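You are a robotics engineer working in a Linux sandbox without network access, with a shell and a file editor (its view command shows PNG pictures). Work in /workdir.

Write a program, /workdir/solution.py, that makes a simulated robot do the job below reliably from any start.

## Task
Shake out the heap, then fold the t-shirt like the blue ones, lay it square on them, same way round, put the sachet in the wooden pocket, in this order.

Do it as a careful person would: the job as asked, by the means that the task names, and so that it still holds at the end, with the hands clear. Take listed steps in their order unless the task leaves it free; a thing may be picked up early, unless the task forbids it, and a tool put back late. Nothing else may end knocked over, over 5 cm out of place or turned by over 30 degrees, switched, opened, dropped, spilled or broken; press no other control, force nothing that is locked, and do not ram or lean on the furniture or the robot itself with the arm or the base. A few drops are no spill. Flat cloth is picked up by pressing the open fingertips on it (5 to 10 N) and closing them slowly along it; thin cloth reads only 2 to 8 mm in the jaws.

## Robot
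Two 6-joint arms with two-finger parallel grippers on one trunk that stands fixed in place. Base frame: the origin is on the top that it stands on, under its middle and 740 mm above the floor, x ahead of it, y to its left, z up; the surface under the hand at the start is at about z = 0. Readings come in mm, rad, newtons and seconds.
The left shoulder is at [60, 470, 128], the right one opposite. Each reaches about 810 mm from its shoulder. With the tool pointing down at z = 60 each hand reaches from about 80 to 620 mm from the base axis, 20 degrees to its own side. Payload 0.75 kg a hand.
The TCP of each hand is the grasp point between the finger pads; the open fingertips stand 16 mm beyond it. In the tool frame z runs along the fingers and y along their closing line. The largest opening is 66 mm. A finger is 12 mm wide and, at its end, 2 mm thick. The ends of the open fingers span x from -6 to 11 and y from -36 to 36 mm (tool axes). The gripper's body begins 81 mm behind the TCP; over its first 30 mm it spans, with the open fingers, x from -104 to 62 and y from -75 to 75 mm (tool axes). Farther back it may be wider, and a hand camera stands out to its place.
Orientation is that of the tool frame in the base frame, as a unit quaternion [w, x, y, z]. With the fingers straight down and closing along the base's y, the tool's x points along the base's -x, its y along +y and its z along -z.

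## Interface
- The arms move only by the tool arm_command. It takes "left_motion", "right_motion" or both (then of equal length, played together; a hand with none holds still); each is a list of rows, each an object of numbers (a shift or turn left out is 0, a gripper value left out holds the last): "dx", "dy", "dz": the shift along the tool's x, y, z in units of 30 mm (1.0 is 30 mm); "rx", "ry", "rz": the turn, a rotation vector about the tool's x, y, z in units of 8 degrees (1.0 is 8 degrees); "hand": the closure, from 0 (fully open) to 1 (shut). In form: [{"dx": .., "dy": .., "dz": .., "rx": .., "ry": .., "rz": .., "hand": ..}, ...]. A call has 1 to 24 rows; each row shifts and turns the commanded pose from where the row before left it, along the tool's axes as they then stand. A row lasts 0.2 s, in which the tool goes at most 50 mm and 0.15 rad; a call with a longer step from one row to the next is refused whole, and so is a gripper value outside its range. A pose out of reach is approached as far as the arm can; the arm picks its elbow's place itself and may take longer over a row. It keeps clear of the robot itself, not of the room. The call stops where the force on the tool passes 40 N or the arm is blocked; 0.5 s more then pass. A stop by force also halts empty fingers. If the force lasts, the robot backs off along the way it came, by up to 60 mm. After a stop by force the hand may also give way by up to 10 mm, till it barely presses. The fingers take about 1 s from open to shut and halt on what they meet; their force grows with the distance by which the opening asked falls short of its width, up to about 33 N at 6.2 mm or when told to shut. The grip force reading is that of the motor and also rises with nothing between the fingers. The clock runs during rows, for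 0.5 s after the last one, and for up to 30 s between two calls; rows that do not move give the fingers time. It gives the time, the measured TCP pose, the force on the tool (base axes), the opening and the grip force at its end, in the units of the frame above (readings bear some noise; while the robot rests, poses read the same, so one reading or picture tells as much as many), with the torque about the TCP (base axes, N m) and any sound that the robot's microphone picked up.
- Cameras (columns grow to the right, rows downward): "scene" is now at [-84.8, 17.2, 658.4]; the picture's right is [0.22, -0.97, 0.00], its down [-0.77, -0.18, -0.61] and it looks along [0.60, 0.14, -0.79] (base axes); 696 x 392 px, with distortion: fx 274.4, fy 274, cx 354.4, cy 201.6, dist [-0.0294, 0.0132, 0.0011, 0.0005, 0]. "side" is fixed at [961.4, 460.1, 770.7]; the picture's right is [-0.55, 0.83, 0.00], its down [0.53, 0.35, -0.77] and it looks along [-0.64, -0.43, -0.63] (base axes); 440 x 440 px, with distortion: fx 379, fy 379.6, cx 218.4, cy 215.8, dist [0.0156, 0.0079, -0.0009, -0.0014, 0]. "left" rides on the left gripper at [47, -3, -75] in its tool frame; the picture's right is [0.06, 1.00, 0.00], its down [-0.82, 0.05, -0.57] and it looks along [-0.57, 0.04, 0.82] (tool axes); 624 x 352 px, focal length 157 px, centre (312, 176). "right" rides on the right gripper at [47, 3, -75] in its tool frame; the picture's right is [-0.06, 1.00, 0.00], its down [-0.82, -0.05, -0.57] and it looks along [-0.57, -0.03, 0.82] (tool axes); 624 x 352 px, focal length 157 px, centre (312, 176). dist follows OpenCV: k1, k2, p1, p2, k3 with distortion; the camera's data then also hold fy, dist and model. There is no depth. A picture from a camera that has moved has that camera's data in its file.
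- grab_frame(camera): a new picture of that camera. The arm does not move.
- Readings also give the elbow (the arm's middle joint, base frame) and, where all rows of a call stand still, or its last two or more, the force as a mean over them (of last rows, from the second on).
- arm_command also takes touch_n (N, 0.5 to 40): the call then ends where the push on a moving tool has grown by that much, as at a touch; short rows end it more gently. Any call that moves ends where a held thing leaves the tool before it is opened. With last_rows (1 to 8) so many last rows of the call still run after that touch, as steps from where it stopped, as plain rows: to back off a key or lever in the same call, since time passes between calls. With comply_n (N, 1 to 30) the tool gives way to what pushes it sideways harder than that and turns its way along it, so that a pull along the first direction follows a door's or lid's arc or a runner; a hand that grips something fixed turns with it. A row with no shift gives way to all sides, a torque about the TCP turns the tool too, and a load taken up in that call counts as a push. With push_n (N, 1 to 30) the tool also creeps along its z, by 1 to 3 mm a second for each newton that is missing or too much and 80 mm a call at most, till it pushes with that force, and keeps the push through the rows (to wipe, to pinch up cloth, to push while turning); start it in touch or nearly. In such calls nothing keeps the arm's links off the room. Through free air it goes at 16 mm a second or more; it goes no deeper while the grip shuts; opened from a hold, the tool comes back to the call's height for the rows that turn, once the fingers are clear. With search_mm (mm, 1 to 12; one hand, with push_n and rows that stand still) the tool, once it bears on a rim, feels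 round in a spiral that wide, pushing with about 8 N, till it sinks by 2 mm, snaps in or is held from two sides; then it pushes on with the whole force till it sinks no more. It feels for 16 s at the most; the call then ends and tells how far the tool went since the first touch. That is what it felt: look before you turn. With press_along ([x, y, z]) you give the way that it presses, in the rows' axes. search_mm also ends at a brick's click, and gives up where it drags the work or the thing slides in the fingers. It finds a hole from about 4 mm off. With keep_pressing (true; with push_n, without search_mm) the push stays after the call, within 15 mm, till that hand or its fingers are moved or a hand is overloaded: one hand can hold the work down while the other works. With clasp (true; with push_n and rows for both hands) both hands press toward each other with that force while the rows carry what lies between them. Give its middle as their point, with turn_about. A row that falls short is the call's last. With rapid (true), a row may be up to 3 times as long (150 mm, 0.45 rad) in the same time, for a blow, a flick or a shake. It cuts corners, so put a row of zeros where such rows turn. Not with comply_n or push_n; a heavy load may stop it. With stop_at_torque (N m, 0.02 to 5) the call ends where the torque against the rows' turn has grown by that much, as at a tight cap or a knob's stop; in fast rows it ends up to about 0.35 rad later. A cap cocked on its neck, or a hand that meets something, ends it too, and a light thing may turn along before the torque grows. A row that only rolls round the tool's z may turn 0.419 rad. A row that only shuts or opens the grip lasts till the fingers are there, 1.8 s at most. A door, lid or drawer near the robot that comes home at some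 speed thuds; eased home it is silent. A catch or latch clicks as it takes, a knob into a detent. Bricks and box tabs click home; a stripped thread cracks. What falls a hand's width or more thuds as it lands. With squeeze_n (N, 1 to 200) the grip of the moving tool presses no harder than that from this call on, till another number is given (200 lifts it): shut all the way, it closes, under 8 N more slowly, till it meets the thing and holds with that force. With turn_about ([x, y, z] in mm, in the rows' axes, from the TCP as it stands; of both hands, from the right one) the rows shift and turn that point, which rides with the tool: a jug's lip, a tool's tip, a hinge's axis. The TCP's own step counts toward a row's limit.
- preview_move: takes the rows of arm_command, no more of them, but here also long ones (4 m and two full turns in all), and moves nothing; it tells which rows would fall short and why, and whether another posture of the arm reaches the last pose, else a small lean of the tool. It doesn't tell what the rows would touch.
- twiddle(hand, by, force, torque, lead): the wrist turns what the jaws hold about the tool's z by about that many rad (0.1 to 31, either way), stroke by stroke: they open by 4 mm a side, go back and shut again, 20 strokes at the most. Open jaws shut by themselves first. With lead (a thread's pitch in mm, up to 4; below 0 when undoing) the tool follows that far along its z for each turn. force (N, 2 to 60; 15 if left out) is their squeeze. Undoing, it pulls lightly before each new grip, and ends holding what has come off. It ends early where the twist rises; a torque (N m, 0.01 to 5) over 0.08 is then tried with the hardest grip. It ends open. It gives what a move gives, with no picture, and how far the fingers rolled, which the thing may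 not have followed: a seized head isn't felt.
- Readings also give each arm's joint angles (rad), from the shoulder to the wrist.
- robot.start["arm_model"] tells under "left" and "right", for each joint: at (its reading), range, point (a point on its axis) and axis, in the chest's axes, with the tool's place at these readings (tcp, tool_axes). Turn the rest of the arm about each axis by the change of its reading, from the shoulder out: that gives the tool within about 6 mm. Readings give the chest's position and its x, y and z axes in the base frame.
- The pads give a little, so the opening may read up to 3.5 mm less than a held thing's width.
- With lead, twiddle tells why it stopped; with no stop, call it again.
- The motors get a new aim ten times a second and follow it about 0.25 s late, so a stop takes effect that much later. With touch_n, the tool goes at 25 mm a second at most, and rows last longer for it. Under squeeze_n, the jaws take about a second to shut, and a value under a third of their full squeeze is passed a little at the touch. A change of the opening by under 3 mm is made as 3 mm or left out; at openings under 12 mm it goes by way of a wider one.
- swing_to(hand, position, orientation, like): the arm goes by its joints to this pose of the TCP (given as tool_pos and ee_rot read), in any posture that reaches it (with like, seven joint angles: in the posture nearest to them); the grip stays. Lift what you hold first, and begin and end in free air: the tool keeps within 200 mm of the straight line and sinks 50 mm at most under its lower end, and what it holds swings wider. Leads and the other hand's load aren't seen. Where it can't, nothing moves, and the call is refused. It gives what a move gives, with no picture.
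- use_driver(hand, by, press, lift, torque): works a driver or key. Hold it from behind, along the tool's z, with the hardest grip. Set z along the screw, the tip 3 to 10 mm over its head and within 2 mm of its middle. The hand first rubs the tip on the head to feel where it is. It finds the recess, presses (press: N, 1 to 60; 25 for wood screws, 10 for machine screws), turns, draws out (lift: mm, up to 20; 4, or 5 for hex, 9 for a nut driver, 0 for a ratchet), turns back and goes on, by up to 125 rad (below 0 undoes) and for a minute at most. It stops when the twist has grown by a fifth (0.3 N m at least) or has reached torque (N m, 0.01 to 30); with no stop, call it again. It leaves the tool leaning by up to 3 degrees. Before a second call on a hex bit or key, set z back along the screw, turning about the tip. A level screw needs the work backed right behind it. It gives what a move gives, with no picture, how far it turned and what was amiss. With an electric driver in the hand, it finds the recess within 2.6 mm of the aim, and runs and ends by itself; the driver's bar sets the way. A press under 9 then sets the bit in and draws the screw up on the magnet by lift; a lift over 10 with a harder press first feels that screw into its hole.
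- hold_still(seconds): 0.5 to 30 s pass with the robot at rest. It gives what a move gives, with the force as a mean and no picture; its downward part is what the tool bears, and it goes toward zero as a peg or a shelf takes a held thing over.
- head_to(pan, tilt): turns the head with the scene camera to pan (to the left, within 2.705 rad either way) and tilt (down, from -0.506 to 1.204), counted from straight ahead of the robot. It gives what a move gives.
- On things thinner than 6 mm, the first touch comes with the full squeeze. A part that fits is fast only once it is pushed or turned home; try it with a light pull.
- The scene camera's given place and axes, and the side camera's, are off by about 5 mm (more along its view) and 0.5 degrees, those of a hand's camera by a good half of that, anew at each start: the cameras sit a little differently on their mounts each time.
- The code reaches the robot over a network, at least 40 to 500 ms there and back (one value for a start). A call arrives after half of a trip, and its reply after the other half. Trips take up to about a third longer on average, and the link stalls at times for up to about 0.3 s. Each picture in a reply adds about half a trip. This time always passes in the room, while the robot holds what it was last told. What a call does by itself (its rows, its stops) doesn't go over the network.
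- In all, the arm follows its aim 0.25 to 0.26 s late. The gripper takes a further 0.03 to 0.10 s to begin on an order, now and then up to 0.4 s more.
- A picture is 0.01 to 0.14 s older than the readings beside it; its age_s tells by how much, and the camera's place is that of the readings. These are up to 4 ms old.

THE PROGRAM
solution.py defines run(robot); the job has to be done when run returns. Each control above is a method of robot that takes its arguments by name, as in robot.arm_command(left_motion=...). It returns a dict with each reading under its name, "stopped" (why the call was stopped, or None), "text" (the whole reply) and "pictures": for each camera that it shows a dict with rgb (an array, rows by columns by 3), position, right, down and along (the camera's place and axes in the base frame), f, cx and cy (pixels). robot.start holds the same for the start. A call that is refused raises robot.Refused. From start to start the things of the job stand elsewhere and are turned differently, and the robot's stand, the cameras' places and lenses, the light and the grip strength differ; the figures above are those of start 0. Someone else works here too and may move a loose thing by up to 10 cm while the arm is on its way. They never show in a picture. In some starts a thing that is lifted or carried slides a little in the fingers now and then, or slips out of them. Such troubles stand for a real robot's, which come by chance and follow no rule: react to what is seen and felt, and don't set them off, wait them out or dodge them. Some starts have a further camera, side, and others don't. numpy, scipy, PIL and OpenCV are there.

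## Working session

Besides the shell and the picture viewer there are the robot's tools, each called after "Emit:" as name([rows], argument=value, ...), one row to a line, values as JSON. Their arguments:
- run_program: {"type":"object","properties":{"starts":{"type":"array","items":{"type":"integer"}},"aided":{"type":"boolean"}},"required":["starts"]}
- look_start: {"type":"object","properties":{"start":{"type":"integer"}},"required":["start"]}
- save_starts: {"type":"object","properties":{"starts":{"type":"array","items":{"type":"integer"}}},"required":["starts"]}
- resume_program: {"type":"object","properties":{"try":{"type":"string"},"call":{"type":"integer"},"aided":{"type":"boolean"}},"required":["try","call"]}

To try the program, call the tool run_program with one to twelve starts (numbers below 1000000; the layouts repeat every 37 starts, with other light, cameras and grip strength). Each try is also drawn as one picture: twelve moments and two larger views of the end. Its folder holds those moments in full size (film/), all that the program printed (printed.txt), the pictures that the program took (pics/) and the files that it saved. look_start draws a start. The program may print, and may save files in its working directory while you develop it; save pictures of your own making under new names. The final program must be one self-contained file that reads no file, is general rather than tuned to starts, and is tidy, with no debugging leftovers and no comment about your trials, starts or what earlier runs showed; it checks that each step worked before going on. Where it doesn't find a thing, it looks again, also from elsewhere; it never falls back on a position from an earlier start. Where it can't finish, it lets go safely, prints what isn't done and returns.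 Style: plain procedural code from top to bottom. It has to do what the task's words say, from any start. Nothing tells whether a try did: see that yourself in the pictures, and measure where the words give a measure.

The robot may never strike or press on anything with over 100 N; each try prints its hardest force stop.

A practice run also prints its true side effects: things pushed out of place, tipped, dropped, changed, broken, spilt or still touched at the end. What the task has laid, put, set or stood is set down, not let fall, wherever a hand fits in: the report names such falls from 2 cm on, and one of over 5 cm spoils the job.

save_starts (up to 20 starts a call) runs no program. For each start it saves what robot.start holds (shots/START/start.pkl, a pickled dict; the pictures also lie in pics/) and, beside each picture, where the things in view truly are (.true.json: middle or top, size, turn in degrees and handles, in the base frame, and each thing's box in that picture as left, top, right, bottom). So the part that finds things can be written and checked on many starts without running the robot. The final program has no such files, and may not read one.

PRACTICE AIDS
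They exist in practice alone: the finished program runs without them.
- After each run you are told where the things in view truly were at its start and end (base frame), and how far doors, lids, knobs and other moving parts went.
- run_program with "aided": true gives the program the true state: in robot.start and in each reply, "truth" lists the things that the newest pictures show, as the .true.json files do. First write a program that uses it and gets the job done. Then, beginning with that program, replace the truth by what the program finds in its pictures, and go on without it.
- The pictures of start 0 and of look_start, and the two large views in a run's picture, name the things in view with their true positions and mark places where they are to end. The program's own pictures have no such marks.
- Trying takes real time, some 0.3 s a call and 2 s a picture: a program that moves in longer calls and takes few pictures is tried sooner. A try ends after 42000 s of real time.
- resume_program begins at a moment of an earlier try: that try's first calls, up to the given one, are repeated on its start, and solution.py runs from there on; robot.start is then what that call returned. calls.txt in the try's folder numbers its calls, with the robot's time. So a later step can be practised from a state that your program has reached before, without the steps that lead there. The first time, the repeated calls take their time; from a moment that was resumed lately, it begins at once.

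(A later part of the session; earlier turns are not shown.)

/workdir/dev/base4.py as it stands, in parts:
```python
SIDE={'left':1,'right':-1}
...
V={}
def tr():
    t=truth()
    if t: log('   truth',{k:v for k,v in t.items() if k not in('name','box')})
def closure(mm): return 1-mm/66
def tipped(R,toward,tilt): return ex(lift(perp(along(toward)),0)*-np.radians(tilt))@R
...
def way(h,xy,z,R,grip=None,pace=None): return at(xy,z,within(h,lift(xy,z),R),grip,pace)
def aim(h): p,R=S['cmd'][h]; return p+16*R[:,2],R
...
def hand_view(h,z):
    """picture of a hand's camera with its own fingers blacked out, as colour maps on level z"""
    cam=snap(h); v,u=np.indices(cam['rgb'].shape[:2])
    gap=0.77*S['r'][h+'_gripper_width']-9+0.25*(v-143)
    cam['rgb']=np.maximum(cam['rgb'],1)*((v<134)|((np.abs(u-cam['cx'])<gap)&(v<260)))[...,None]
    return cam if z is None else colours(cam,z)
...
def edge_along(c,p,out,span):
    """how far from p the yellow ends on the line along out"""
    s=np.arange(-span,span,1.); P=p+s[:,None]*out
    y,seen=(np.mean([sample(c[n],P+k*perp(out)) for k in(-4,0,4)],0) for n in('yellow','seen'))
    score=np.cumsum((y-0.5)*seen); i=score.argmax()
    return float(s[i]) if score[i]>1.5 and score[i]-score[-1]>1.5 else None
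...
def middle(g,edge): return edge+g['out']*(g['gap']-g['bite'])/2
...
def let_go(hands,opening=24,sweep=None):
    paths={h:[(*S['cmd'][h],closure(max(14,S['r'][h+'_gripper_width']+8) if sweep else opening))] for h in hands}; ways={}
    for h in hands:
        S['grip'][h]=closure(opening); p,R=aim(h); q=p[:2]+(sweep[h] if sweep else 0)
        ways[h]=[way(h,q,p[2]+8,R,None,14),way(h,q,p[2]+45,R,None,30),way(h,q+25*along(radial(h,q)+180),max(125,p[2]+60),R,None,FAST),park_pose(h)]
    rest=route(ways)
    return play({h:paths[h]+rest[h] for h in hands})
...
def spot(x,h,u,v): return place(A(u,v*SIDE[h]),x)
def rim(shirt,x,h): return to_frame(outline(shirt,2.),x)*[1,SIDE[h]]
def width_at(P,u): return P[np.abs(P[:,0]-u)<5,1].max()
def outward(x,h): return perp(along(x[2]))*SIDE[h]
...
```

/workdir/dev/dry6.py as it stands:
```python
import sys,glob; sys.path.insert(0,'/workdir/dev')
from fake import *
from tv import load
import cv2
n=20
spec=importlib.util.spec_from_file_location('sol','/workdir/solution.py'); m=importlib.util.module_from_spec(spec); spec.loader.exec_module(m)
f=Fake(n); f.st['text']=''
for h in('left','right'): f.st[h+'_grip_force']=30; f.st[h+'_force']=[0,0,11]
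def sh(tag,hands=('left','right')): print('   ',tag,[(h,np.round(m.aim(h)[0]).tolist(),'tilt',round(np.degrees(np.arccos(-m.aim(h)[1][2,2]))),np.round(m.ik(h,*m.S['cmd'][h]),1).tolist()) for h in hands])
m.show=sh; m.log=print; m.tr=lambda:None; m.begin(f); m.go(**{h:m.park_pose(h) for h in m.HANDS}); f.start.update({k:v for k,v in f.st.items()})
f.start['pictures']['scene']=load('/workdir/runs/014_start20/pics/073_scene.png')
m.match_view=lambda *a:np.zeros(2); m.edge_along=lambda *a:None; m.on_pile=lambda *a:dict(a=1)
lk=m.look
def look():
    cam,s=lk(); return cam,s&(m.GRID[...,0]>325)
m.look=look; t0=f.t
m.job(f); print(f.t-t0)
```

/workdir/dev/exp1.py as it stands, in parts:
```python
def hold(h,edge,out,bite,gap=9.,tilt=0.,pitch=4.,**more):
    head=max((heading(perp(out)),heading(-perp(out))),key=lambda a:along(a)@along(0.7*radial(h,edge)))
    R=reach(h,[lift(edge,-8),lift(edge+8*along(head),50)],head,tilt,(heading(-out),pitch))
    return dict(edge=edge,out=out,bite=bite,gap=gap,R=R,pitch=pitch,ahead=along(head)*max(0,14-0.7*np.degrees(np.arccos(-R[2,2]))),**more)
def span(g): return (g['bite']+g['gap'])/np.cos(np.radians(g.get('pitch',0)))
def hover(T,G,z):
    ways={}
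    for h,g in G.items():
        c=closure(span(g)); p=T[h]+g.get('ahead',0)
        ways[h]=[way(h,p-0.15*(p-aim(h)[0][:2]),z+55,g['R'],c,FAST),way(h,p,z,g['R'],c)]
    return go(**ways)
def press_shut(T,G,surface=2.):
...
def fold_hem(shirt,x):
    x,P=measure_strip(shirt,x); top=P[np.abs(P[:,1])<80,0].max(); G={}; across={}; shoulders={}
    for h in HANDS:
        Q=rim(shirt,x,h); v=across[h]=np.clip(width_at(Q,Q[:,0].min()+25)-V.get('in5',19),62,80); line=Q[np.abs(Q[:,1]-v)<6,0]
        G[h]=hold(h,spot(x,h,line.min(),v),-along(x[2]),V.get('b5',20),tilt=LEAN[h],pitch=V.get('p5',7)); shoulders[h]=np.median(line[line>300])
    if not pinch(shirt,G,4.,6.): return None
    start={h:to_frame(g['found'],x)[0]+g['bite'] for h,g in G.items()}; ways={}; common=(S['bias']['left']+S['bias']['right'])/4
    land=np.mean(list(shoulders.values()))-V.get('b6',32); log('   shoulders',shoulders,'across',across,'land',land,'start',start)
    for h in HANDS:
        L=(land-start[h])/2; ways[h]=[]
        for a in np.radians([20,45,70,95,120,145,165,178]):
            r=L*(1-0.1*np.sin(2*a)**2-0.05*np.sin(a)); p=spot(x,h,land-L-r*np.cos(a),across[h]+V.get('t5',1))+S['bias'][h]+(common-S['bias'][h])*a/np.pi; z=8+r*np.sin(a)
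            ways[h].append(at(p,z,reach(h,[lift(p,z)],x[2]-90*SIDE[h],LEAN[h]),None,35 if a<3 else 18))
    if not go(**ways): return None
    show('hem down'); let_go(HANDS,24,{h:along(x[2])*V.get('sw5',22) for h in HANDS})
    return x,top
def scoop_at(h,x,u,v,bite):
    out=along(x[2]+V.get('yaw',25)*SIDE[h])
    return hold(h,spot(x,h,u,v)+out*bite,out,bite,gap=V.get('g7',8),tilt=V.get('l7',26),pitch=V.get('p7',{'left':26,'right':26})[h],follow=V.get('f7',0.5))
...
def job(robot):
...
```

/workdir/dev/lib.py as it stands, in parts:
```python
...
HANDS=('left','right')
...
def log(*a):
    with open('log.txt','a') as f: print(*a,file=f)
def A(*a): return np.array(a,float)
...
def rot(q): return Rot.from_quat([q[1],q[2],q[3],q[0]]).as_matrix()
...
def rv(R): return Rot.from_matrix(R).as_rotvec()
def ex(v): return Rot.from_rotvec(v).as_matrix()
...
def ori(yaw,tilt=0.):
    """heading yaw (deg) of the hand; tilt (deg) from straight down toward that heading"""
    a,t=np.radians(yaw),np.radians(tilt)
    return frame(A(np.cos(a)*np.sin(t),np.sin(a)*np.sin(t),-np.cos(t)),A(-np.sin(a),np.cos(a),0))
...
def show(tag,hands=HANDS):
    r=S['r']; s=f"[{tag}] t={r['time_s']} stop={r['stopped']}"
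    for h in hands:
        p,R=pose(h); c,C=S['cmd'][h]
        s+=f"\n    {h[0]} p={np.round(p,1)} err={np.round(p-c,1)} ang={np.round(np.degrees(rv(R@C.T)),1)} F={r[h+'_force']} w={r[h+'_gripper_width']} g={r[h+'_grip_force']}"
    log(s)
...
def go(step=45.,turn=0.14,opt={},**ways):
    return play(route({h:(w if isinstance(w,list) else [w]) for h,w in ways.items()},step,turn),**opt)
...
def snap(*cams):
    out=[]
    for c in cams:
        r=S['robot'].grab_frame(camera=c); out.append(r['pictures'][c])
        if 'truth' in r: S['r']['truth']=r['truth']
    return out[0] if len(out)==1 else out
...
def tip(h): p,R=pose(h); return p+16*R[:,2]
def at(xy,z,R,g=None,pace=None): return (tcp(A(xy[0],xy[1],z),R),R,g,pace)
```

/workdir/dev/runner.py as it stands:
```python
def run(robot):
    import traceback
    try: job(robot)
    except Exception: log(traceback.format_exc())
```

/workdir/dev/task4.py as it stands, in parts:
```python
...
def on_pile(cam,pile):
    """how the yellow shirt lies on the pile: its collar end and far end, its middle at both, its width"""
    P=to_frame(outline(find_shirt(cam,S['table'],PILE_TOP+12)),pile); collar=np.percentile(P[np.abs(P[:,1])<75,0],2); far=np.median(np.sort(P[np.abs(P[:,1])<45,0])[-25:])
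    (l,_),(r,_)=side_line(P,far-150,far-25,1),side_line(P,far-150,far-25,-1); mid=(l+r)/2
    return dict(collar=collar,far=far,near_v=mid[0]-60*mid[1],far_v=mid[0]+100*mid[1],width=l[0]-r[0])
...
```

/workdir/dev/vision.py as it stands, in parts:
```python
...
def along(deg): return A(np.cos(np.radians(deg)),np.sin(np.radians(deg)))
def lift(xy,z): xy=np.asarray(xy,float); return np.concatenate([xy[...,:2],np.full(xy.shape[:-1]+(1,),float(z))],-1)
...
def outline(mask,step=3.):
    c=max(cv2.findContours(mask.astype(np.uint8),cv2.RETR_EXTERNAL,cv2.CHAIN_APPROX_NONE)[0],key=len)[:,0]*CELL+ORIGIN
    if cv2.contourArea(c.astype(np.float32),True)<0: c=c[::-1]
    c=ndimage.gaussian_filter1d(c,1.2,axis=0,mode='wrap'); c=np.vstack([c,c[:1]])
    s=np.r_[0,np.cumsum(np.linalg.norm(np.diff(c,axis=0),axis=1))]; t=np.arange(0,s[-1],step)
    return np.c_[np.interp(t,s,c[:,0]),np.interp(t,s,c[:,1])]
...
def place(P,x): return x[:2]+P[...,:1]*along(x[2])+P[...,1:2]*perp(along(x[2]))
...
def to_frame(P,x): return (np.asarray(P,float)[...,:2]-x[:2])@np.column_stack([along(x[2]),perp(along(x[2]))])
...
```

View /workdir/view/m.png

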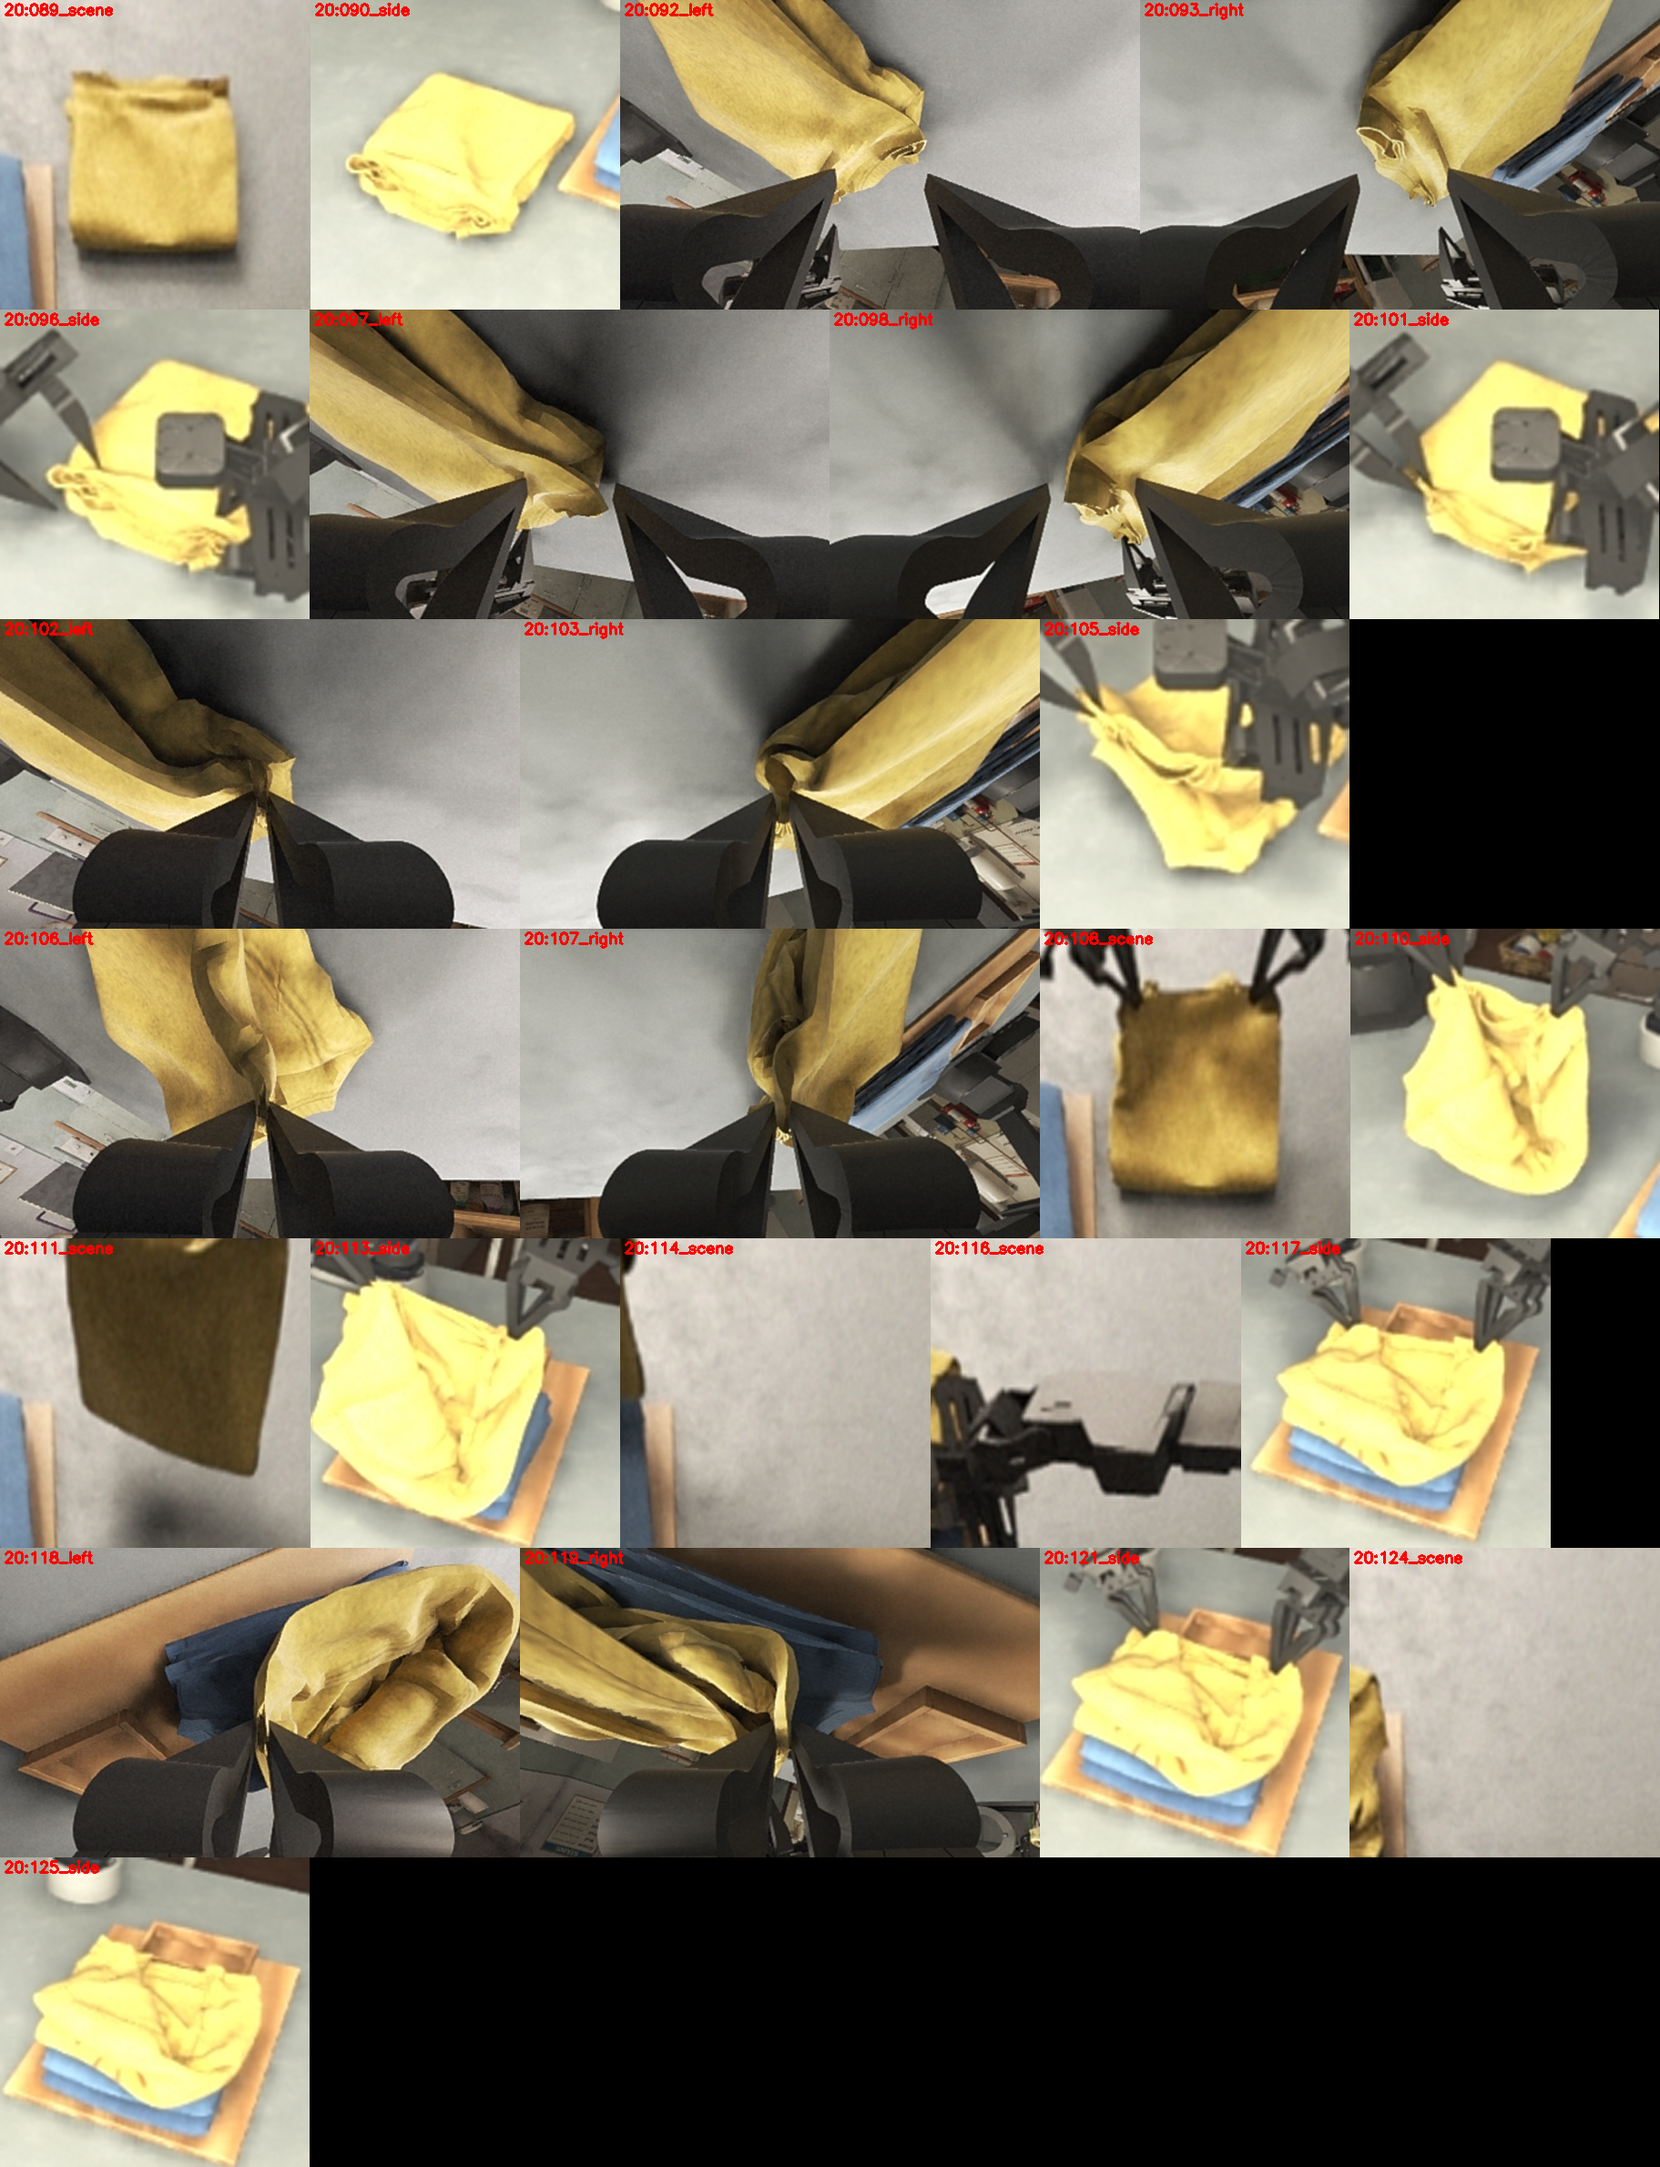

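```bash
cd /workdir
python3 - <<'E'
s=open('dev/exp1.py').read()
a=s.index('def scoop_at'); b=s.index('def job')
s=s[:a]+'''def scoop_at(h,x,u,v,bite,yaw,tilt):
    out=along(x[2]+yaw*SIDE[h])
    return hold(h,spot(x,h,u,v)+out*bite,out,bite,gap=V.get('g7',8),tilt=tilt,pitch=V.get('p7',24),follow=V.get('f7',0.5))
def scoop(shirt,x,top):
    P=to_frame(outline(shirt),x); fold=np.median(P[(np.abs(P[:,1])<60)&(P[:,0]<top-100),0]); bite=V.get('b7',36); yaw=V.get('yaw',55)
    half={h:width_at(rim(shirt,x,h),top-85) for h in HANDS}; log('   top',top,'fold',fold,'half',half)
    G={}; todo=HANDS; corner={}
    for attempt in range(3):
        view={h:scoop_at(h,x,top-54,half[h]-28,35,25,26) for h in todo}
        hover({h:middle(g,g['edge']) for h,g in view.items()},view,64)
        for h in todo:
            c=hand_view(h,3.); d=[edge_along(c,spot(x,h,top-du,half[h]),outward(x,h),30) for du in(44,54,64,74)]; log('   side',h,d); d=[k for k in d if k is not None]
            v=half[h]+np.clip(np.median(d) if d else 0,-18,12); d=[edge_along(c,spot(x,h,top-22,v-dv),along(x[2]),35) for dv in(14,20,26)]; log('   seam',d,'v',v); d=[k for k in d if k is not None]
            corner[h]=A(top-32+np.clip(np.median(d) if d else 0,-18,18),v)
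            G[h]=scoop_at(h,x,corner[h][0]-V.get('in7',30),v-bite*np.sin(np.radians(yaw)),bite,yaw,6)
        T={h:middle(G[h],G[h]['edge']) for h in todo}; log('   corner',corner)
        go(**{h:at(T[h],52,G[h]['R'],closure(span(G[h]))) for h in todo})
        todo=press_shut(T,{h:G[h] for h in todo},5.)
        if not todo: break
        bite+=5
    else: return None
    u=np.mean([corner[h][0] for h in HANDS])-V.get('in7',30)+2
    return x,u-fold,top-u
def follow(plan,points):
    """go through the points, each hand's command set off by what it lags"""
    lag={h:np.clip(tip(h)-aim(h)[0],-20,20) for h in HANDS}; log('   lag',{h:np.round(lag[h]) for h in HANDS})
    return go(**{h:[way(h,p[:2]-lag[h][:2],p[2]-lag[h][2],R,None,pace) for p,R,pace in(plan(h,*q) for q in points)] for h in HANDS})
def lay_on_pile(x,hang,collar,pile):
    start={h:aim(h)[0][:2] for h in HANDS}; half=np.linalg.norm(aim('left')[0]-aim('right')[0])/2+V.get('t6',8); R={h:aim(h)[1] for h in HANDS}
    mid=(start['left']+start['right'])/2; x=A(*mid,x[2])
    end=collar-(hang+collar)/2; edge=end+hang; log('   hang',hang,'collar',collar,'half',half)
    up={h:ori(x[2]-90*SIDE[h],38) for h in HANDS}; blend=lambda a,b,k:a@ex(k*rv(a.T@b))
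    if not go(step=30,**{h:[way(h,spot(x,h,-du,half),z,blend(R[h],up[h],k)) for du,z,k in((5,40,0.1),(22,100,0.5))] for h in HANDS}): return False
    snap('side','left','right','scene')
    if not go(step=35,**{h:[way(h,spot(x,h,-du,half),z,up[h]) for du,z in((70,hang-15),(110,PILE_TOP+hang+35))] for h in HANDS}): return False
    snap('side','scene'); tr()
    def plan(h,u,z,k,pace):
        yaw=V.get('y8',45); down=tipped(ori(pile[2]-(90+yaw)*SIDE[h],V.get('l8',8) if h=='left' else 20),pile[2]-yaw*SIDE[h],V.get('p8',22))
        return lift(place(A(u,half*SIDE[h]),pile),PILE_TOP+z),blend(ori(pile[2]-90*SIDE[h],30 if h=='left' else 42),down,k),pace
    def arc(a,r): return(edge-r*np.sin(np.radians(a)),6+r*np.cos(np.radians(a)),max(0,a-15)/70,26)
    over=V.get('over',14)
    if not follow(plan,[(edge+over,hang+50,0,35),(edge+over,hang+30,0,12)]): return False
    snap('side','scene')
    if not follow(plan,[(edge+over-4,hang-12,0,15),arc(15,hang-14)]): return False
    if not follow(plan,[arc(35,hang-12),arc(52,hang-10)]): return False
    if not follow(plan,[arc(70,hang-7),(end+8,34,1,20)]): return False
    show('laid'); m=on_pile(snap('scene'),pile); log('   on pile',{k:round(v,1) for k,v in m.items()}); tr(); snap('side','left','right')
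    if not follow(plan,[(end,V.get('z6',14),1,10)]): return False
    show('set'); snap('side'); let_go(HANDS,V.get('r6',34),{h:along(pile[2]+(180-V.get('y8',45))*SIDE[h])*V.get('sw6',32) for h in HANDS}); return True
'''+s[b:]
s=s.replace("V.get('b6',32)","V.get('b6',29)")
open('dev/exp1.py','w').write(s)
d=open('dev/dry6.py').read()
d=d.replace("m.job(f);","""pts=np.array([[x,y,z] for x in(26,46,66) for y in(-22,0,22) for z in(-97,-68)]+[[s*20,t*75,-81] for s in(-1,1) for t in(-1,1)]+[[-104,s*25,-81] for s in(-1,1)],float)
cmd=f.arm_command; worst=[]
def ac(left_motion=None,right_motion=None,**o):
    n=len(left_motion or right_motion); lo=(999,); hh=999; tb=999
    for i in range(n):
        r=cmd(left_motion and left_motion[i:i+1],right_motion and right_motion[i:i+1],**o); f.t-=0.7; B={}
        for h in m.HANDS:
            B[h]=P=np.array(r[h+'_tool_pos'])+pts@m.rot(r[h+'_ee_rot']).T
            Q=np.c_[np.abs(m.to_frame(P,m.A(297,197,1)))-m.PILE/2,P[:,2]-50]; d=np.linalg.norm(np.maximum(Q,0),axis=1)+np.minimum(Q.max(1),0)
            lo=min(lo,(round(d.min()),h,i)); tb=min(tb,P[:,2].min())
        hh=min(hh,np.linalg.norm(B['left'][:,None]-B['right'],axis=-1).min())
    f.t+=0.7; print('      call',n,'pile',lo,'hands',round(hh),'table',round(tb)); return r
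f.arm_command=ac
m.job(f);""")
open('dev/dry6.py','w').write(d)
E
dev/mk.sh dev/layouts.py dev/vision.py dev/base4.py dev/task4.py dev/exp1.py dev/runner.py; python3 dev/dry6.py | cut -c1-200 | grep -v "lag\|None"
```

```text
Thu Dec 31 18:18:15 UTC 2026
[120.5288583  195.2935631    1.25052296] [297.53034987 197.15688925   1.25052296]
strip [(20, 93, 89), (80, 91, 90), (140, 93, 97), (200, 95, 97), (260, 93, 93), (320, 94, 89), (380, 96, 95)] ext [-10. -98.] [429.  96.]
      call 7 pile (66, 'left', 6) hands 43 table 79
      call 2 pile (55, 'left', 1) hands 43 table 59
      call 3 pile (34, 'left', 2) hands 44 table 37
    down [('left', [113.0, 28.0, 0.0], 'tilt', 31, [-1.5, 0.2, 2.1, 0.4, 0.2, -0.2]), ('right', [119.0, -119.0, 1.0], 'tilt', 23, [1.4, 0.0, 2.4, -0.1, 0.3, -0.1])]
      call 7 pile (33, 'left', 3) hands 46 table 37
    pinch [('left', [123.0, 28.0, 0.0], 'tilt', 31, [-1.5, 0.2, 2.1, 0.3, 0.2, -0.2]), ('right', [130.0, -119.0, 1.0], 'tilt', 23, [1.4, 0.1, 2.4, -0.1, 0.3, -0.1])]
   shoulders {'left': np.float64(414.1241588349035), 'right': np.float64(416.83970159266397)} across {'left': np.float64(73.88038176728271), 'right': np.float64(70.18326740825884)} land 386.4819302137
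      call 23 pile (39, 'left', 0) hands 45 table 54
    hem down [('left', [501.0, 40.0, 15.0], 'tilt', 30, [-0.6, 0.8, 1.1, -0.5, 1.0, 1.1]), ('right', [506.0, -106.0, 14.0], 'tilt', 22, [0.6, 0.7, 1.2, 0.4, 1.1, -1.2])]
      call 12 pile (40, 'left', 0) hands 45 table 54
   top 429.3175996093636 fold 208.14663806221938 half {'left': np.float64(94.05750650626142), 'right': np.float64(94.30349108184792)}
      call 8 pile (80, 'left', 7) hands 89 table 95
   corner {'left': array([397.31759961,  94.05750651]), 'right': array([397.31759961,  94.30349108])}
      call 4 pile (76, 'left', 3) hands 87 table 98
      call 2 pile (57, 'left', 1) hands 96 table 82
      call 3 pile (39, 'left', 2) hands 96 table 60
    down [('left', [494.0, 49.0, 5.0], 'tilt', 25, [-0.6, 0.9, 0.9, -0.4, 1.2, 0.0]), ('right', [499.0, -118.0, 5.0], 'tilt', 25, [0.5, 0.8, 1.1, 0.5, 1.2, -0.3])]
      call 7 pile (28, 'left', 4) hands 62 table 55
    pinch [('left', [482.0, 30.0, 0.0], 'tilt', 25, [-0.7, 0.9, 0.9, -0.4, 1.2, 0.0]), ('right', [486.0, -101.0, 0.0], 'tilt', 25, [0.6, 0.8, 1.1, 0.5, 1.2, -0.2])]
   hang 161.1709615471442 collar 60.0 half 73.6800966153138
      call 6 pile (40, 'left', 0) hands 63 table 74
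      call 8 pile (100, 'left', 0) hands 70 table 146
      call 9 pile (197, 'right', 8) hands 108 table 227
      call 5 pile (169, 'right', 2) hands 102 table 196
      call 4 pile (153, 'right', 3) hands 64 table 178
      call 4 pile (103, 'right', 3) hands 63 table 128
    laid [('left', [253.0, 270.0, 84.0], 'tilt', 23, [-0.7, -0.4, 2.5, -0.3, 0.7, 1.9]), ('right', [257.0, 123.0, 84.0], 'tilt', 29, [1.2, 0.7, 1.1, 0.2, 0.9, -1.4])]
   on pile {'a': 1}
      call 3 pile (86, 'right', 2) hands 71 table 108
    set [('left', [245.0, 270.0, 64.0], 'tilt', 23, [-0.7, -0.4, 2.5, -0.3, 0.6, 1.9]), ('right', [249.0, 122.0, 64.0], 'tilt', 29, [1.2, 0.7, 1.2, 0.2, 0.8, -1.4])]
      call 15 pile (86, 'right', 0) hands 71 table 108
   on pile {'a': 1}
50.89999999999978
```

Emit:
resume_program(try="014_start20", call=59, aided=true)

```text
start 20: the program ran to its end; ended at 159 s after 47 calls; force stops 0; side effects: linen board was pushed out of place; picture: runs/017_start20/film.png
truly, at the start (base frame, mm): yellow t-shirt middle [466.0, 116.0, 32.0], its own corners (two of the hem, then the upper outer ends) [[540.0, 143.0, 1.0], [473.0, 115.0, 1.0], [391.0, 197.0, 1.0], [540.0, 58.0, 1.0]], the middle of its top edge [379.0, 114.0, 5.0], 20% lying open; sachet middle [488.0, -344.0, 11.0], turned 108.0 degrees; wooden pocket top [342.0, 379.0, 8.0], turned 109.0 degrees; linen board middle [465.0, 420.0, 13.0], turned 109.0 degrees; folded blue t-shirt middle [511.0, 433.0, 39.0], turned 109.0 degrees; folded blue t-shirt middle [507.0, 435.0, 18.0], turned 108.0 degrees
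truly, at the end (base frame, mm): yellow t-shirt middle [351.0, 241.0, 54.0], its own corners (two of the hem, then the upper outer ends) [[251.0, 168.0, 56.0], [239.0, 231.0, 78.0], [363.0, 239.0, 72.0], [503.0, 222.0, 1.0]], the middle of its top edge [304.0, 280.0, 87.0], 36% lying open; sachet middle [488.0, -344.0, 11.0], turned 108.0 degrees; wooden pocket top [124.0, 191.0, 8.0], turned 91.0 degrees; folded blue t-shirt middle [302.0, 193.0, 39.0], turned 92.0 degrees; linen board middle [253.0, 194.0, 13.0], turned 91.0 degrees; folded blue t-shirt middle [298.0, 196.0, 18.0], turned 90.0 degrees
```

```bash
cd /workdir; cat runs/017_start20/log.txt | cut -c1-220 | tail -42; H=300 python3 dev/sheet.py runs/017_start20 $(ls runs/017_start20/pics | grep png | cut -c1-3 | tail -n +4 | head -17)
```

```text
   lag {'left': array([ 5.9, -0.2,  7.4]), 'right': array([-0.7,  1.4,  3.2])}
[down] t=115.3 stop=None
    l p=[127.6  37.3  18. ] err=[10.4 -0.7 11.3] ang=[-0.7 -1.4  0.5] F=[0.2, 9.0, 15.3] w=29.4 g=0.1
    r p=[ 124.  -125.3   18.2] err=[-0.5  3.2  5.5] ang=[ 0.7 -0.6  0.4] F=[0.4, 0.3, 8.3] w=29.2 g=0.8
[pinch] t=118.1 stop=None
    l p=[130.8  36.1  18.1] err=[ 3.4 -2.3 11.4] ang=[-1.2 -1.3 -0.2] F=[-4.6, 3.1, 9.1] w=2.9 g=32.8
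    r p=[ 131.8 -124.2   18.7] err=[-2.8  4.   7.7] ang=[ 1.4 -0.8  0.8] F=[-5.5, -2.1, 13.9] w=1.9 g=32.7
   shoulders {'left': np.float64(414.78932710348886), 'right': np.float64(417.4921538507371)} across {'left': np.float64(74.03813677682021), 'right': np.float64(70.21620247279989)} land 387.140740477113 start {'left': np
[hem down] t=123.3 stop=None
    l p=[508.   52.1  36. ] err=[2.3 3.6 7.6] ang=[0.2 0.  0. ] F=[-6.3, 4.9, 2.9] w=2.9 g=33.2
    r p=[ 505.5 -111.9   27.3] err=[-5.5 -0.2 -2. ] ang=[-0.6  0.5  0.4] F=[-6.3, -4.1, 1.2] w=1.7 g=33.3
   truth {'centre': [421.0, -34.0, 14.0], 'corners': [[338.0, 65.0, 24.0], [325.0, -129.0, 26.0], [522.0, -111.0, 3.0], [525.0, 55.0, 24.0]], 'top_z': 51.0, 'own_corners': [[510.0, -66.0, 10.0], [526.0, 5.0, 10.0], [435.
   top 429.49073267673066 fold 204.1108297495386 half {'left': np.float64(102.10731164821944), 'right': np.float64(90.25541201307284)}
   side left [-8.0, -9.0, -16.0, -13.0]
   seam [2.0, 8.0, 11.0] v 91.10731164821944
   side right [1.0, 7.0, 8.0, 9.0]
   seam [-12.0, -7.0, -3.0] v 97.75541201307284
   corner {'left': array([405.49073268,  91.10731165]), 'right': array([390.49073268,  97.75541201])}
   lag {'left': array([ 6.9,  3.9, 10.4]), 'right': array([-1.6, -1.2, -6.1])}
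[down] t=133.4 stop=None
    l p=[506.3  54.5  28.9] err=[ 9.5  5.1 17.7] ang=[-0.4 -0.9  0.7] F=[-0.3, 4.0, 14.8] w=46.6 g=0.0
    r p=[ 496.3 -126.8   28.3] err=[-0.5  0.3  2.4] ang=[-0.2 -0.3  0.1] F=[1.7, 2.3, 2.1] w=47.5 g=0.1
[pinch] t=135.6 stop=None
    l p=[496.5  37.9  25.1] err=[11.7  6.9 18.7] ang=[-0.8 -1.3  0.8] F=[-3.9, 5.6, 8.5] w=6.3 g=21.0
    r p=[ 490.1 -111.9   16.8] err=[ 6.5 -2.3  7.4] ang=[ 0.7 -0.6 -0.8] F=[9.3, 1.3, 11.7] w=2.1 g=33.0
   hang 165.87990292719206 collar 59.5 half 71.65023227177898
   truth {'centre': [372.0, -3.0, 130.0], 'corners': [[303.0, 83.0, 99.0], [375.0, -120.0, 248.0], [479.0, 20.0, 93.0], [321.0, 95.0, 95.0]], 'top_z': 261.0, 'own_corners': [[366.0, -69.0, 233.0], [394.0, -11.0, 225.0], 
   lag {'left': array([  7.,   1., -16.]), 'right': array([ -1.,   0., -19.])}
   lag {'left': array([ 5.,  2., -3.]), 'right': array([-4.,  1., -6.])}
   lag {'left': array([ 6.,  4., -1.]), 'right': array([ -1.,   1., -19.])}
   lag {'left': array([4., 3., 3.]), 'right': array([ -1.,   2., -20.])}
[laid] t=148.2 stop=None
    l p=[247.6 272.3  99.6] err=[4.2 1.3 3.4] ang=[-0.1  0.2  1.1] F=[3.2, -2.2, 0.9] w=5.0 g=33.1
    r p=[254.2 114.8 104.4] err=[ -1.   -0.1 -13.5] ang=[-1.3  0.2 -0.4] F=[3.4, 6.6, 1.6] w=1.7 g=32.6
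   on pile {'collar': np.float64(-64.1), 'far': np.float64(147.2), 'near_v': np.float64(99.2), 'far_v': np.float64(31.4), 'width': np.float64(121.6)}
   truth {'centre': [354.0, 241.0, 58.0], 'corners': [[271.0, 312.0, 71.0], [244.0, 127.0, 106.0], [486.0, 161.0, 21.0], [469.0, 276.0, 21.0]], 'top_z': 112.0, 'own_corners': [[255.0, 162.0, 78.0], [256.0, 231.0, 88.0], 
   lag {'left': array([4., 1., 3.]), 'right': array([ -1.,  -0., -14.])}
[set] t=149.8 stop=None
    l p=[240.5 273.7  83.5] err=[5.  1.6 8.2] ang=[-0.6 -1.1  0.6] F=[0.6, 0.4, 2.9] w=5.0 g=33.0
    r p=[246.3 116.9  88.2] err=[-0.4 -0.2 -3.5] ang=[-0.6 -0.4 -0.1] F=[1.6, 3.8, 1.7] w=1.7 g=32.6
   truth {'centre': [351.0, 241.0, 54.0], 'corners': [[206.0, 276.0, 56.0], [219.0, 119.0, 59.0], [482.0, 160.0, 7.0], [463.0, 278.0, 18.0]], 'top_z': 92.0, 'own_corners': [[251.0, 168.0, 56.0], [239.0, 231.0, 78.0], [36
   on pile {'collar': np.float64(-90.4), 'far': np.float64(149.6), 'near_v': np.float64(25.8), 'far_v': np.float64(22.3), 'width': np.float64(224.8)}
```

View /workdir/view/m.png

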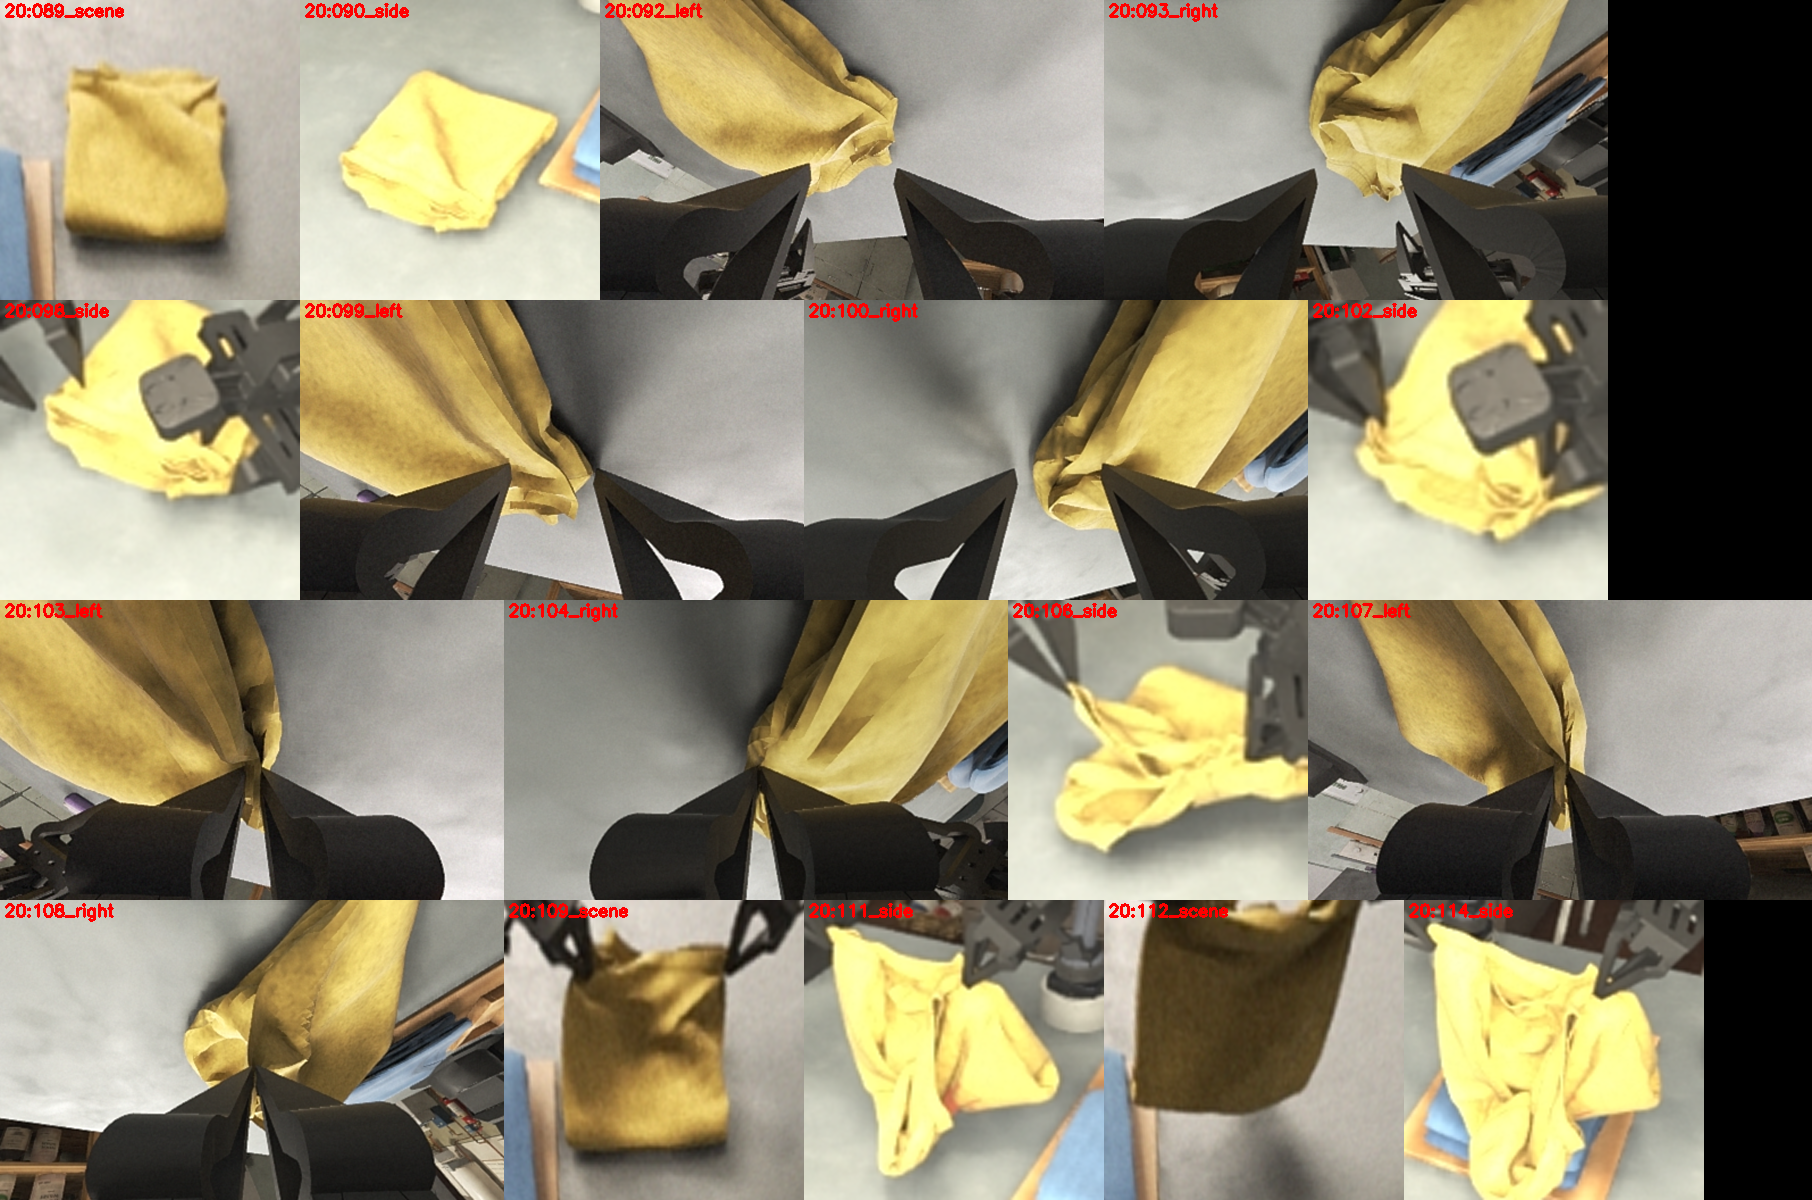

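```bash
cd /workdir
grep -h -o "STOPPED.*" runs/0{10,11,12,13,14}*/log.txt | cut -c1-170 | sed 's/[0-9.]\+/N/g' | sort | uniq -c; grep -l "left the" runs/*/log.txt runs/*/printed.txt; grep -n -B12 -A6 "STOPPED" runs/014_start27/log.txt | cut -c1-220; cat runs/014_start27/printed.txt | head
```

```text
      1 STOPPED None ["left hand out of reach, approached as far as the arm can: row N (row N: the arm can't take that pose from this posture; short by N mm and N rad)"]
      1 STOPPED None ["left hand out of reach, approached as far as the arm can: row N (row N: the arm would meet the robot's body; short by N mm and N rad)"]
     15 STOPPED None ['left hand out of reach, approached as far as the arm can: row N (row N: joint N at its end (N is at the shoulder); short by N mm and N rad)']
      3 STOPPED stopped in row N (left hand): the force on the tool passed its limit at N N (the readings are from after the stop) (hand on the other arm); the commanded pose is
      3 STOPPED stopped in row N (left hand): the force on the tool passed its limit at N N (the readings are from after the stop); the commanded pose is now the measured one []
      2 STOPPED stopped in row N (right hand): the force on the tool passed its limit at N N (the readings are from after the stop); the commanded pose is now the measured one [
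      3 STOPPED stopped in row N (right hand): the held thing left the tool; the commanded pose is now the measured one []
runs/012_start6/log.txt
runs/013_start27/log.txt
runs/014_start27/log.txt
runs/006_start32/printed.txt
46-    r p=[ 161.2 -203.    17.3] err=[ 5.  -1.   4.3] ang=[-0.1 -1.   0.2] F=[1.9, -1.9, 14.0] w=23.8 g=0.0
47-[pinch] t=58.9 stop=None
48-    l p=[151.6  99.   16.6] err=[4.3 0.1 8.6] ang=[-1.  -0.8  0.1] F=[-0.5, 7.3, 11.1] w=2.2 g=32.6
49-    r p=[ 160.7 -197.6   17.4] err=[ 5.  -4.4  4.4] ang=[ 0.2 -1.1 -0.2] F=[-1.1, -8.3, 16.8] w=0.0 g=26.1
50-   MISSED ['right']
51-   match right [-10.   0.] miss 111 of 2221
52-   side, edge [None, 2.0]
53-   lag {'right': array([ 5. , -3.1,  1.7])}
54-[down] t=62.8 stop=None
55-    r p=[ 159.6 -201.    17. ] err=[ 6.  -1.3  4.6] ang=[-0.2 -1.  -0.2] F=[0.6, -1.7, 14.2] w=30.6 g=0.0
56-[pinch] t=65.2 stop=None
57-    r p=[ 158.4 -192.1   17.6] err=[ 5.4 -3.2  5.2] ang=[ 0.5 -1.1 -0.2] F=[-1.4, -7.1, 18.2] w=1.9 g=33.1
58:   STOPPED stopped in row 4 (right hand): the held thing left the tool; the commanded pose is now the measured one []
59-[failed] t=67.3 stop=stopped in row 4 (right hand): the held thing left the tool; the commanded pose is now the measured one
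60-    l p=[151.3  97.8  16.9] err=[ 4.  -1.1  8.9] ang=[-1.  -0.9  0. ] F=[0.3, -0.3, 5.1] w=2.2 g=32.9
61-    r p=[ 159.3 -195.4   23.6] err=[0. 0. 0.] ang=[0. 0. 0.] F=[0.4, -0.4, -0.2] w=0.0 g=26.0
62-   truth {'centre': [346.0, -37.0, 3.0], 'corners': [[118.0, 102.0, 11.0], [130.0, -205.0, 3.0], [472.0, -261.0, 18.0], [434.0, 213.0, 9.0]], 'top_z': 22.0, 'own_corners': [[131.0, -195.0, 7.0], [118.0, 102.0, 11.0], 
63-== sleeves 71.1
64-   match left [ 2. -2.] miss 40 of 2256
```

```bash
cd /workdir; B=40,660,-380,380 python3 dev/tv.py -s 230 -c scene -k 0:5 -b 40,660,-340,340 runs/014_start{17,4,6,20,27,21,5,32}
```

```text
(no output)
```

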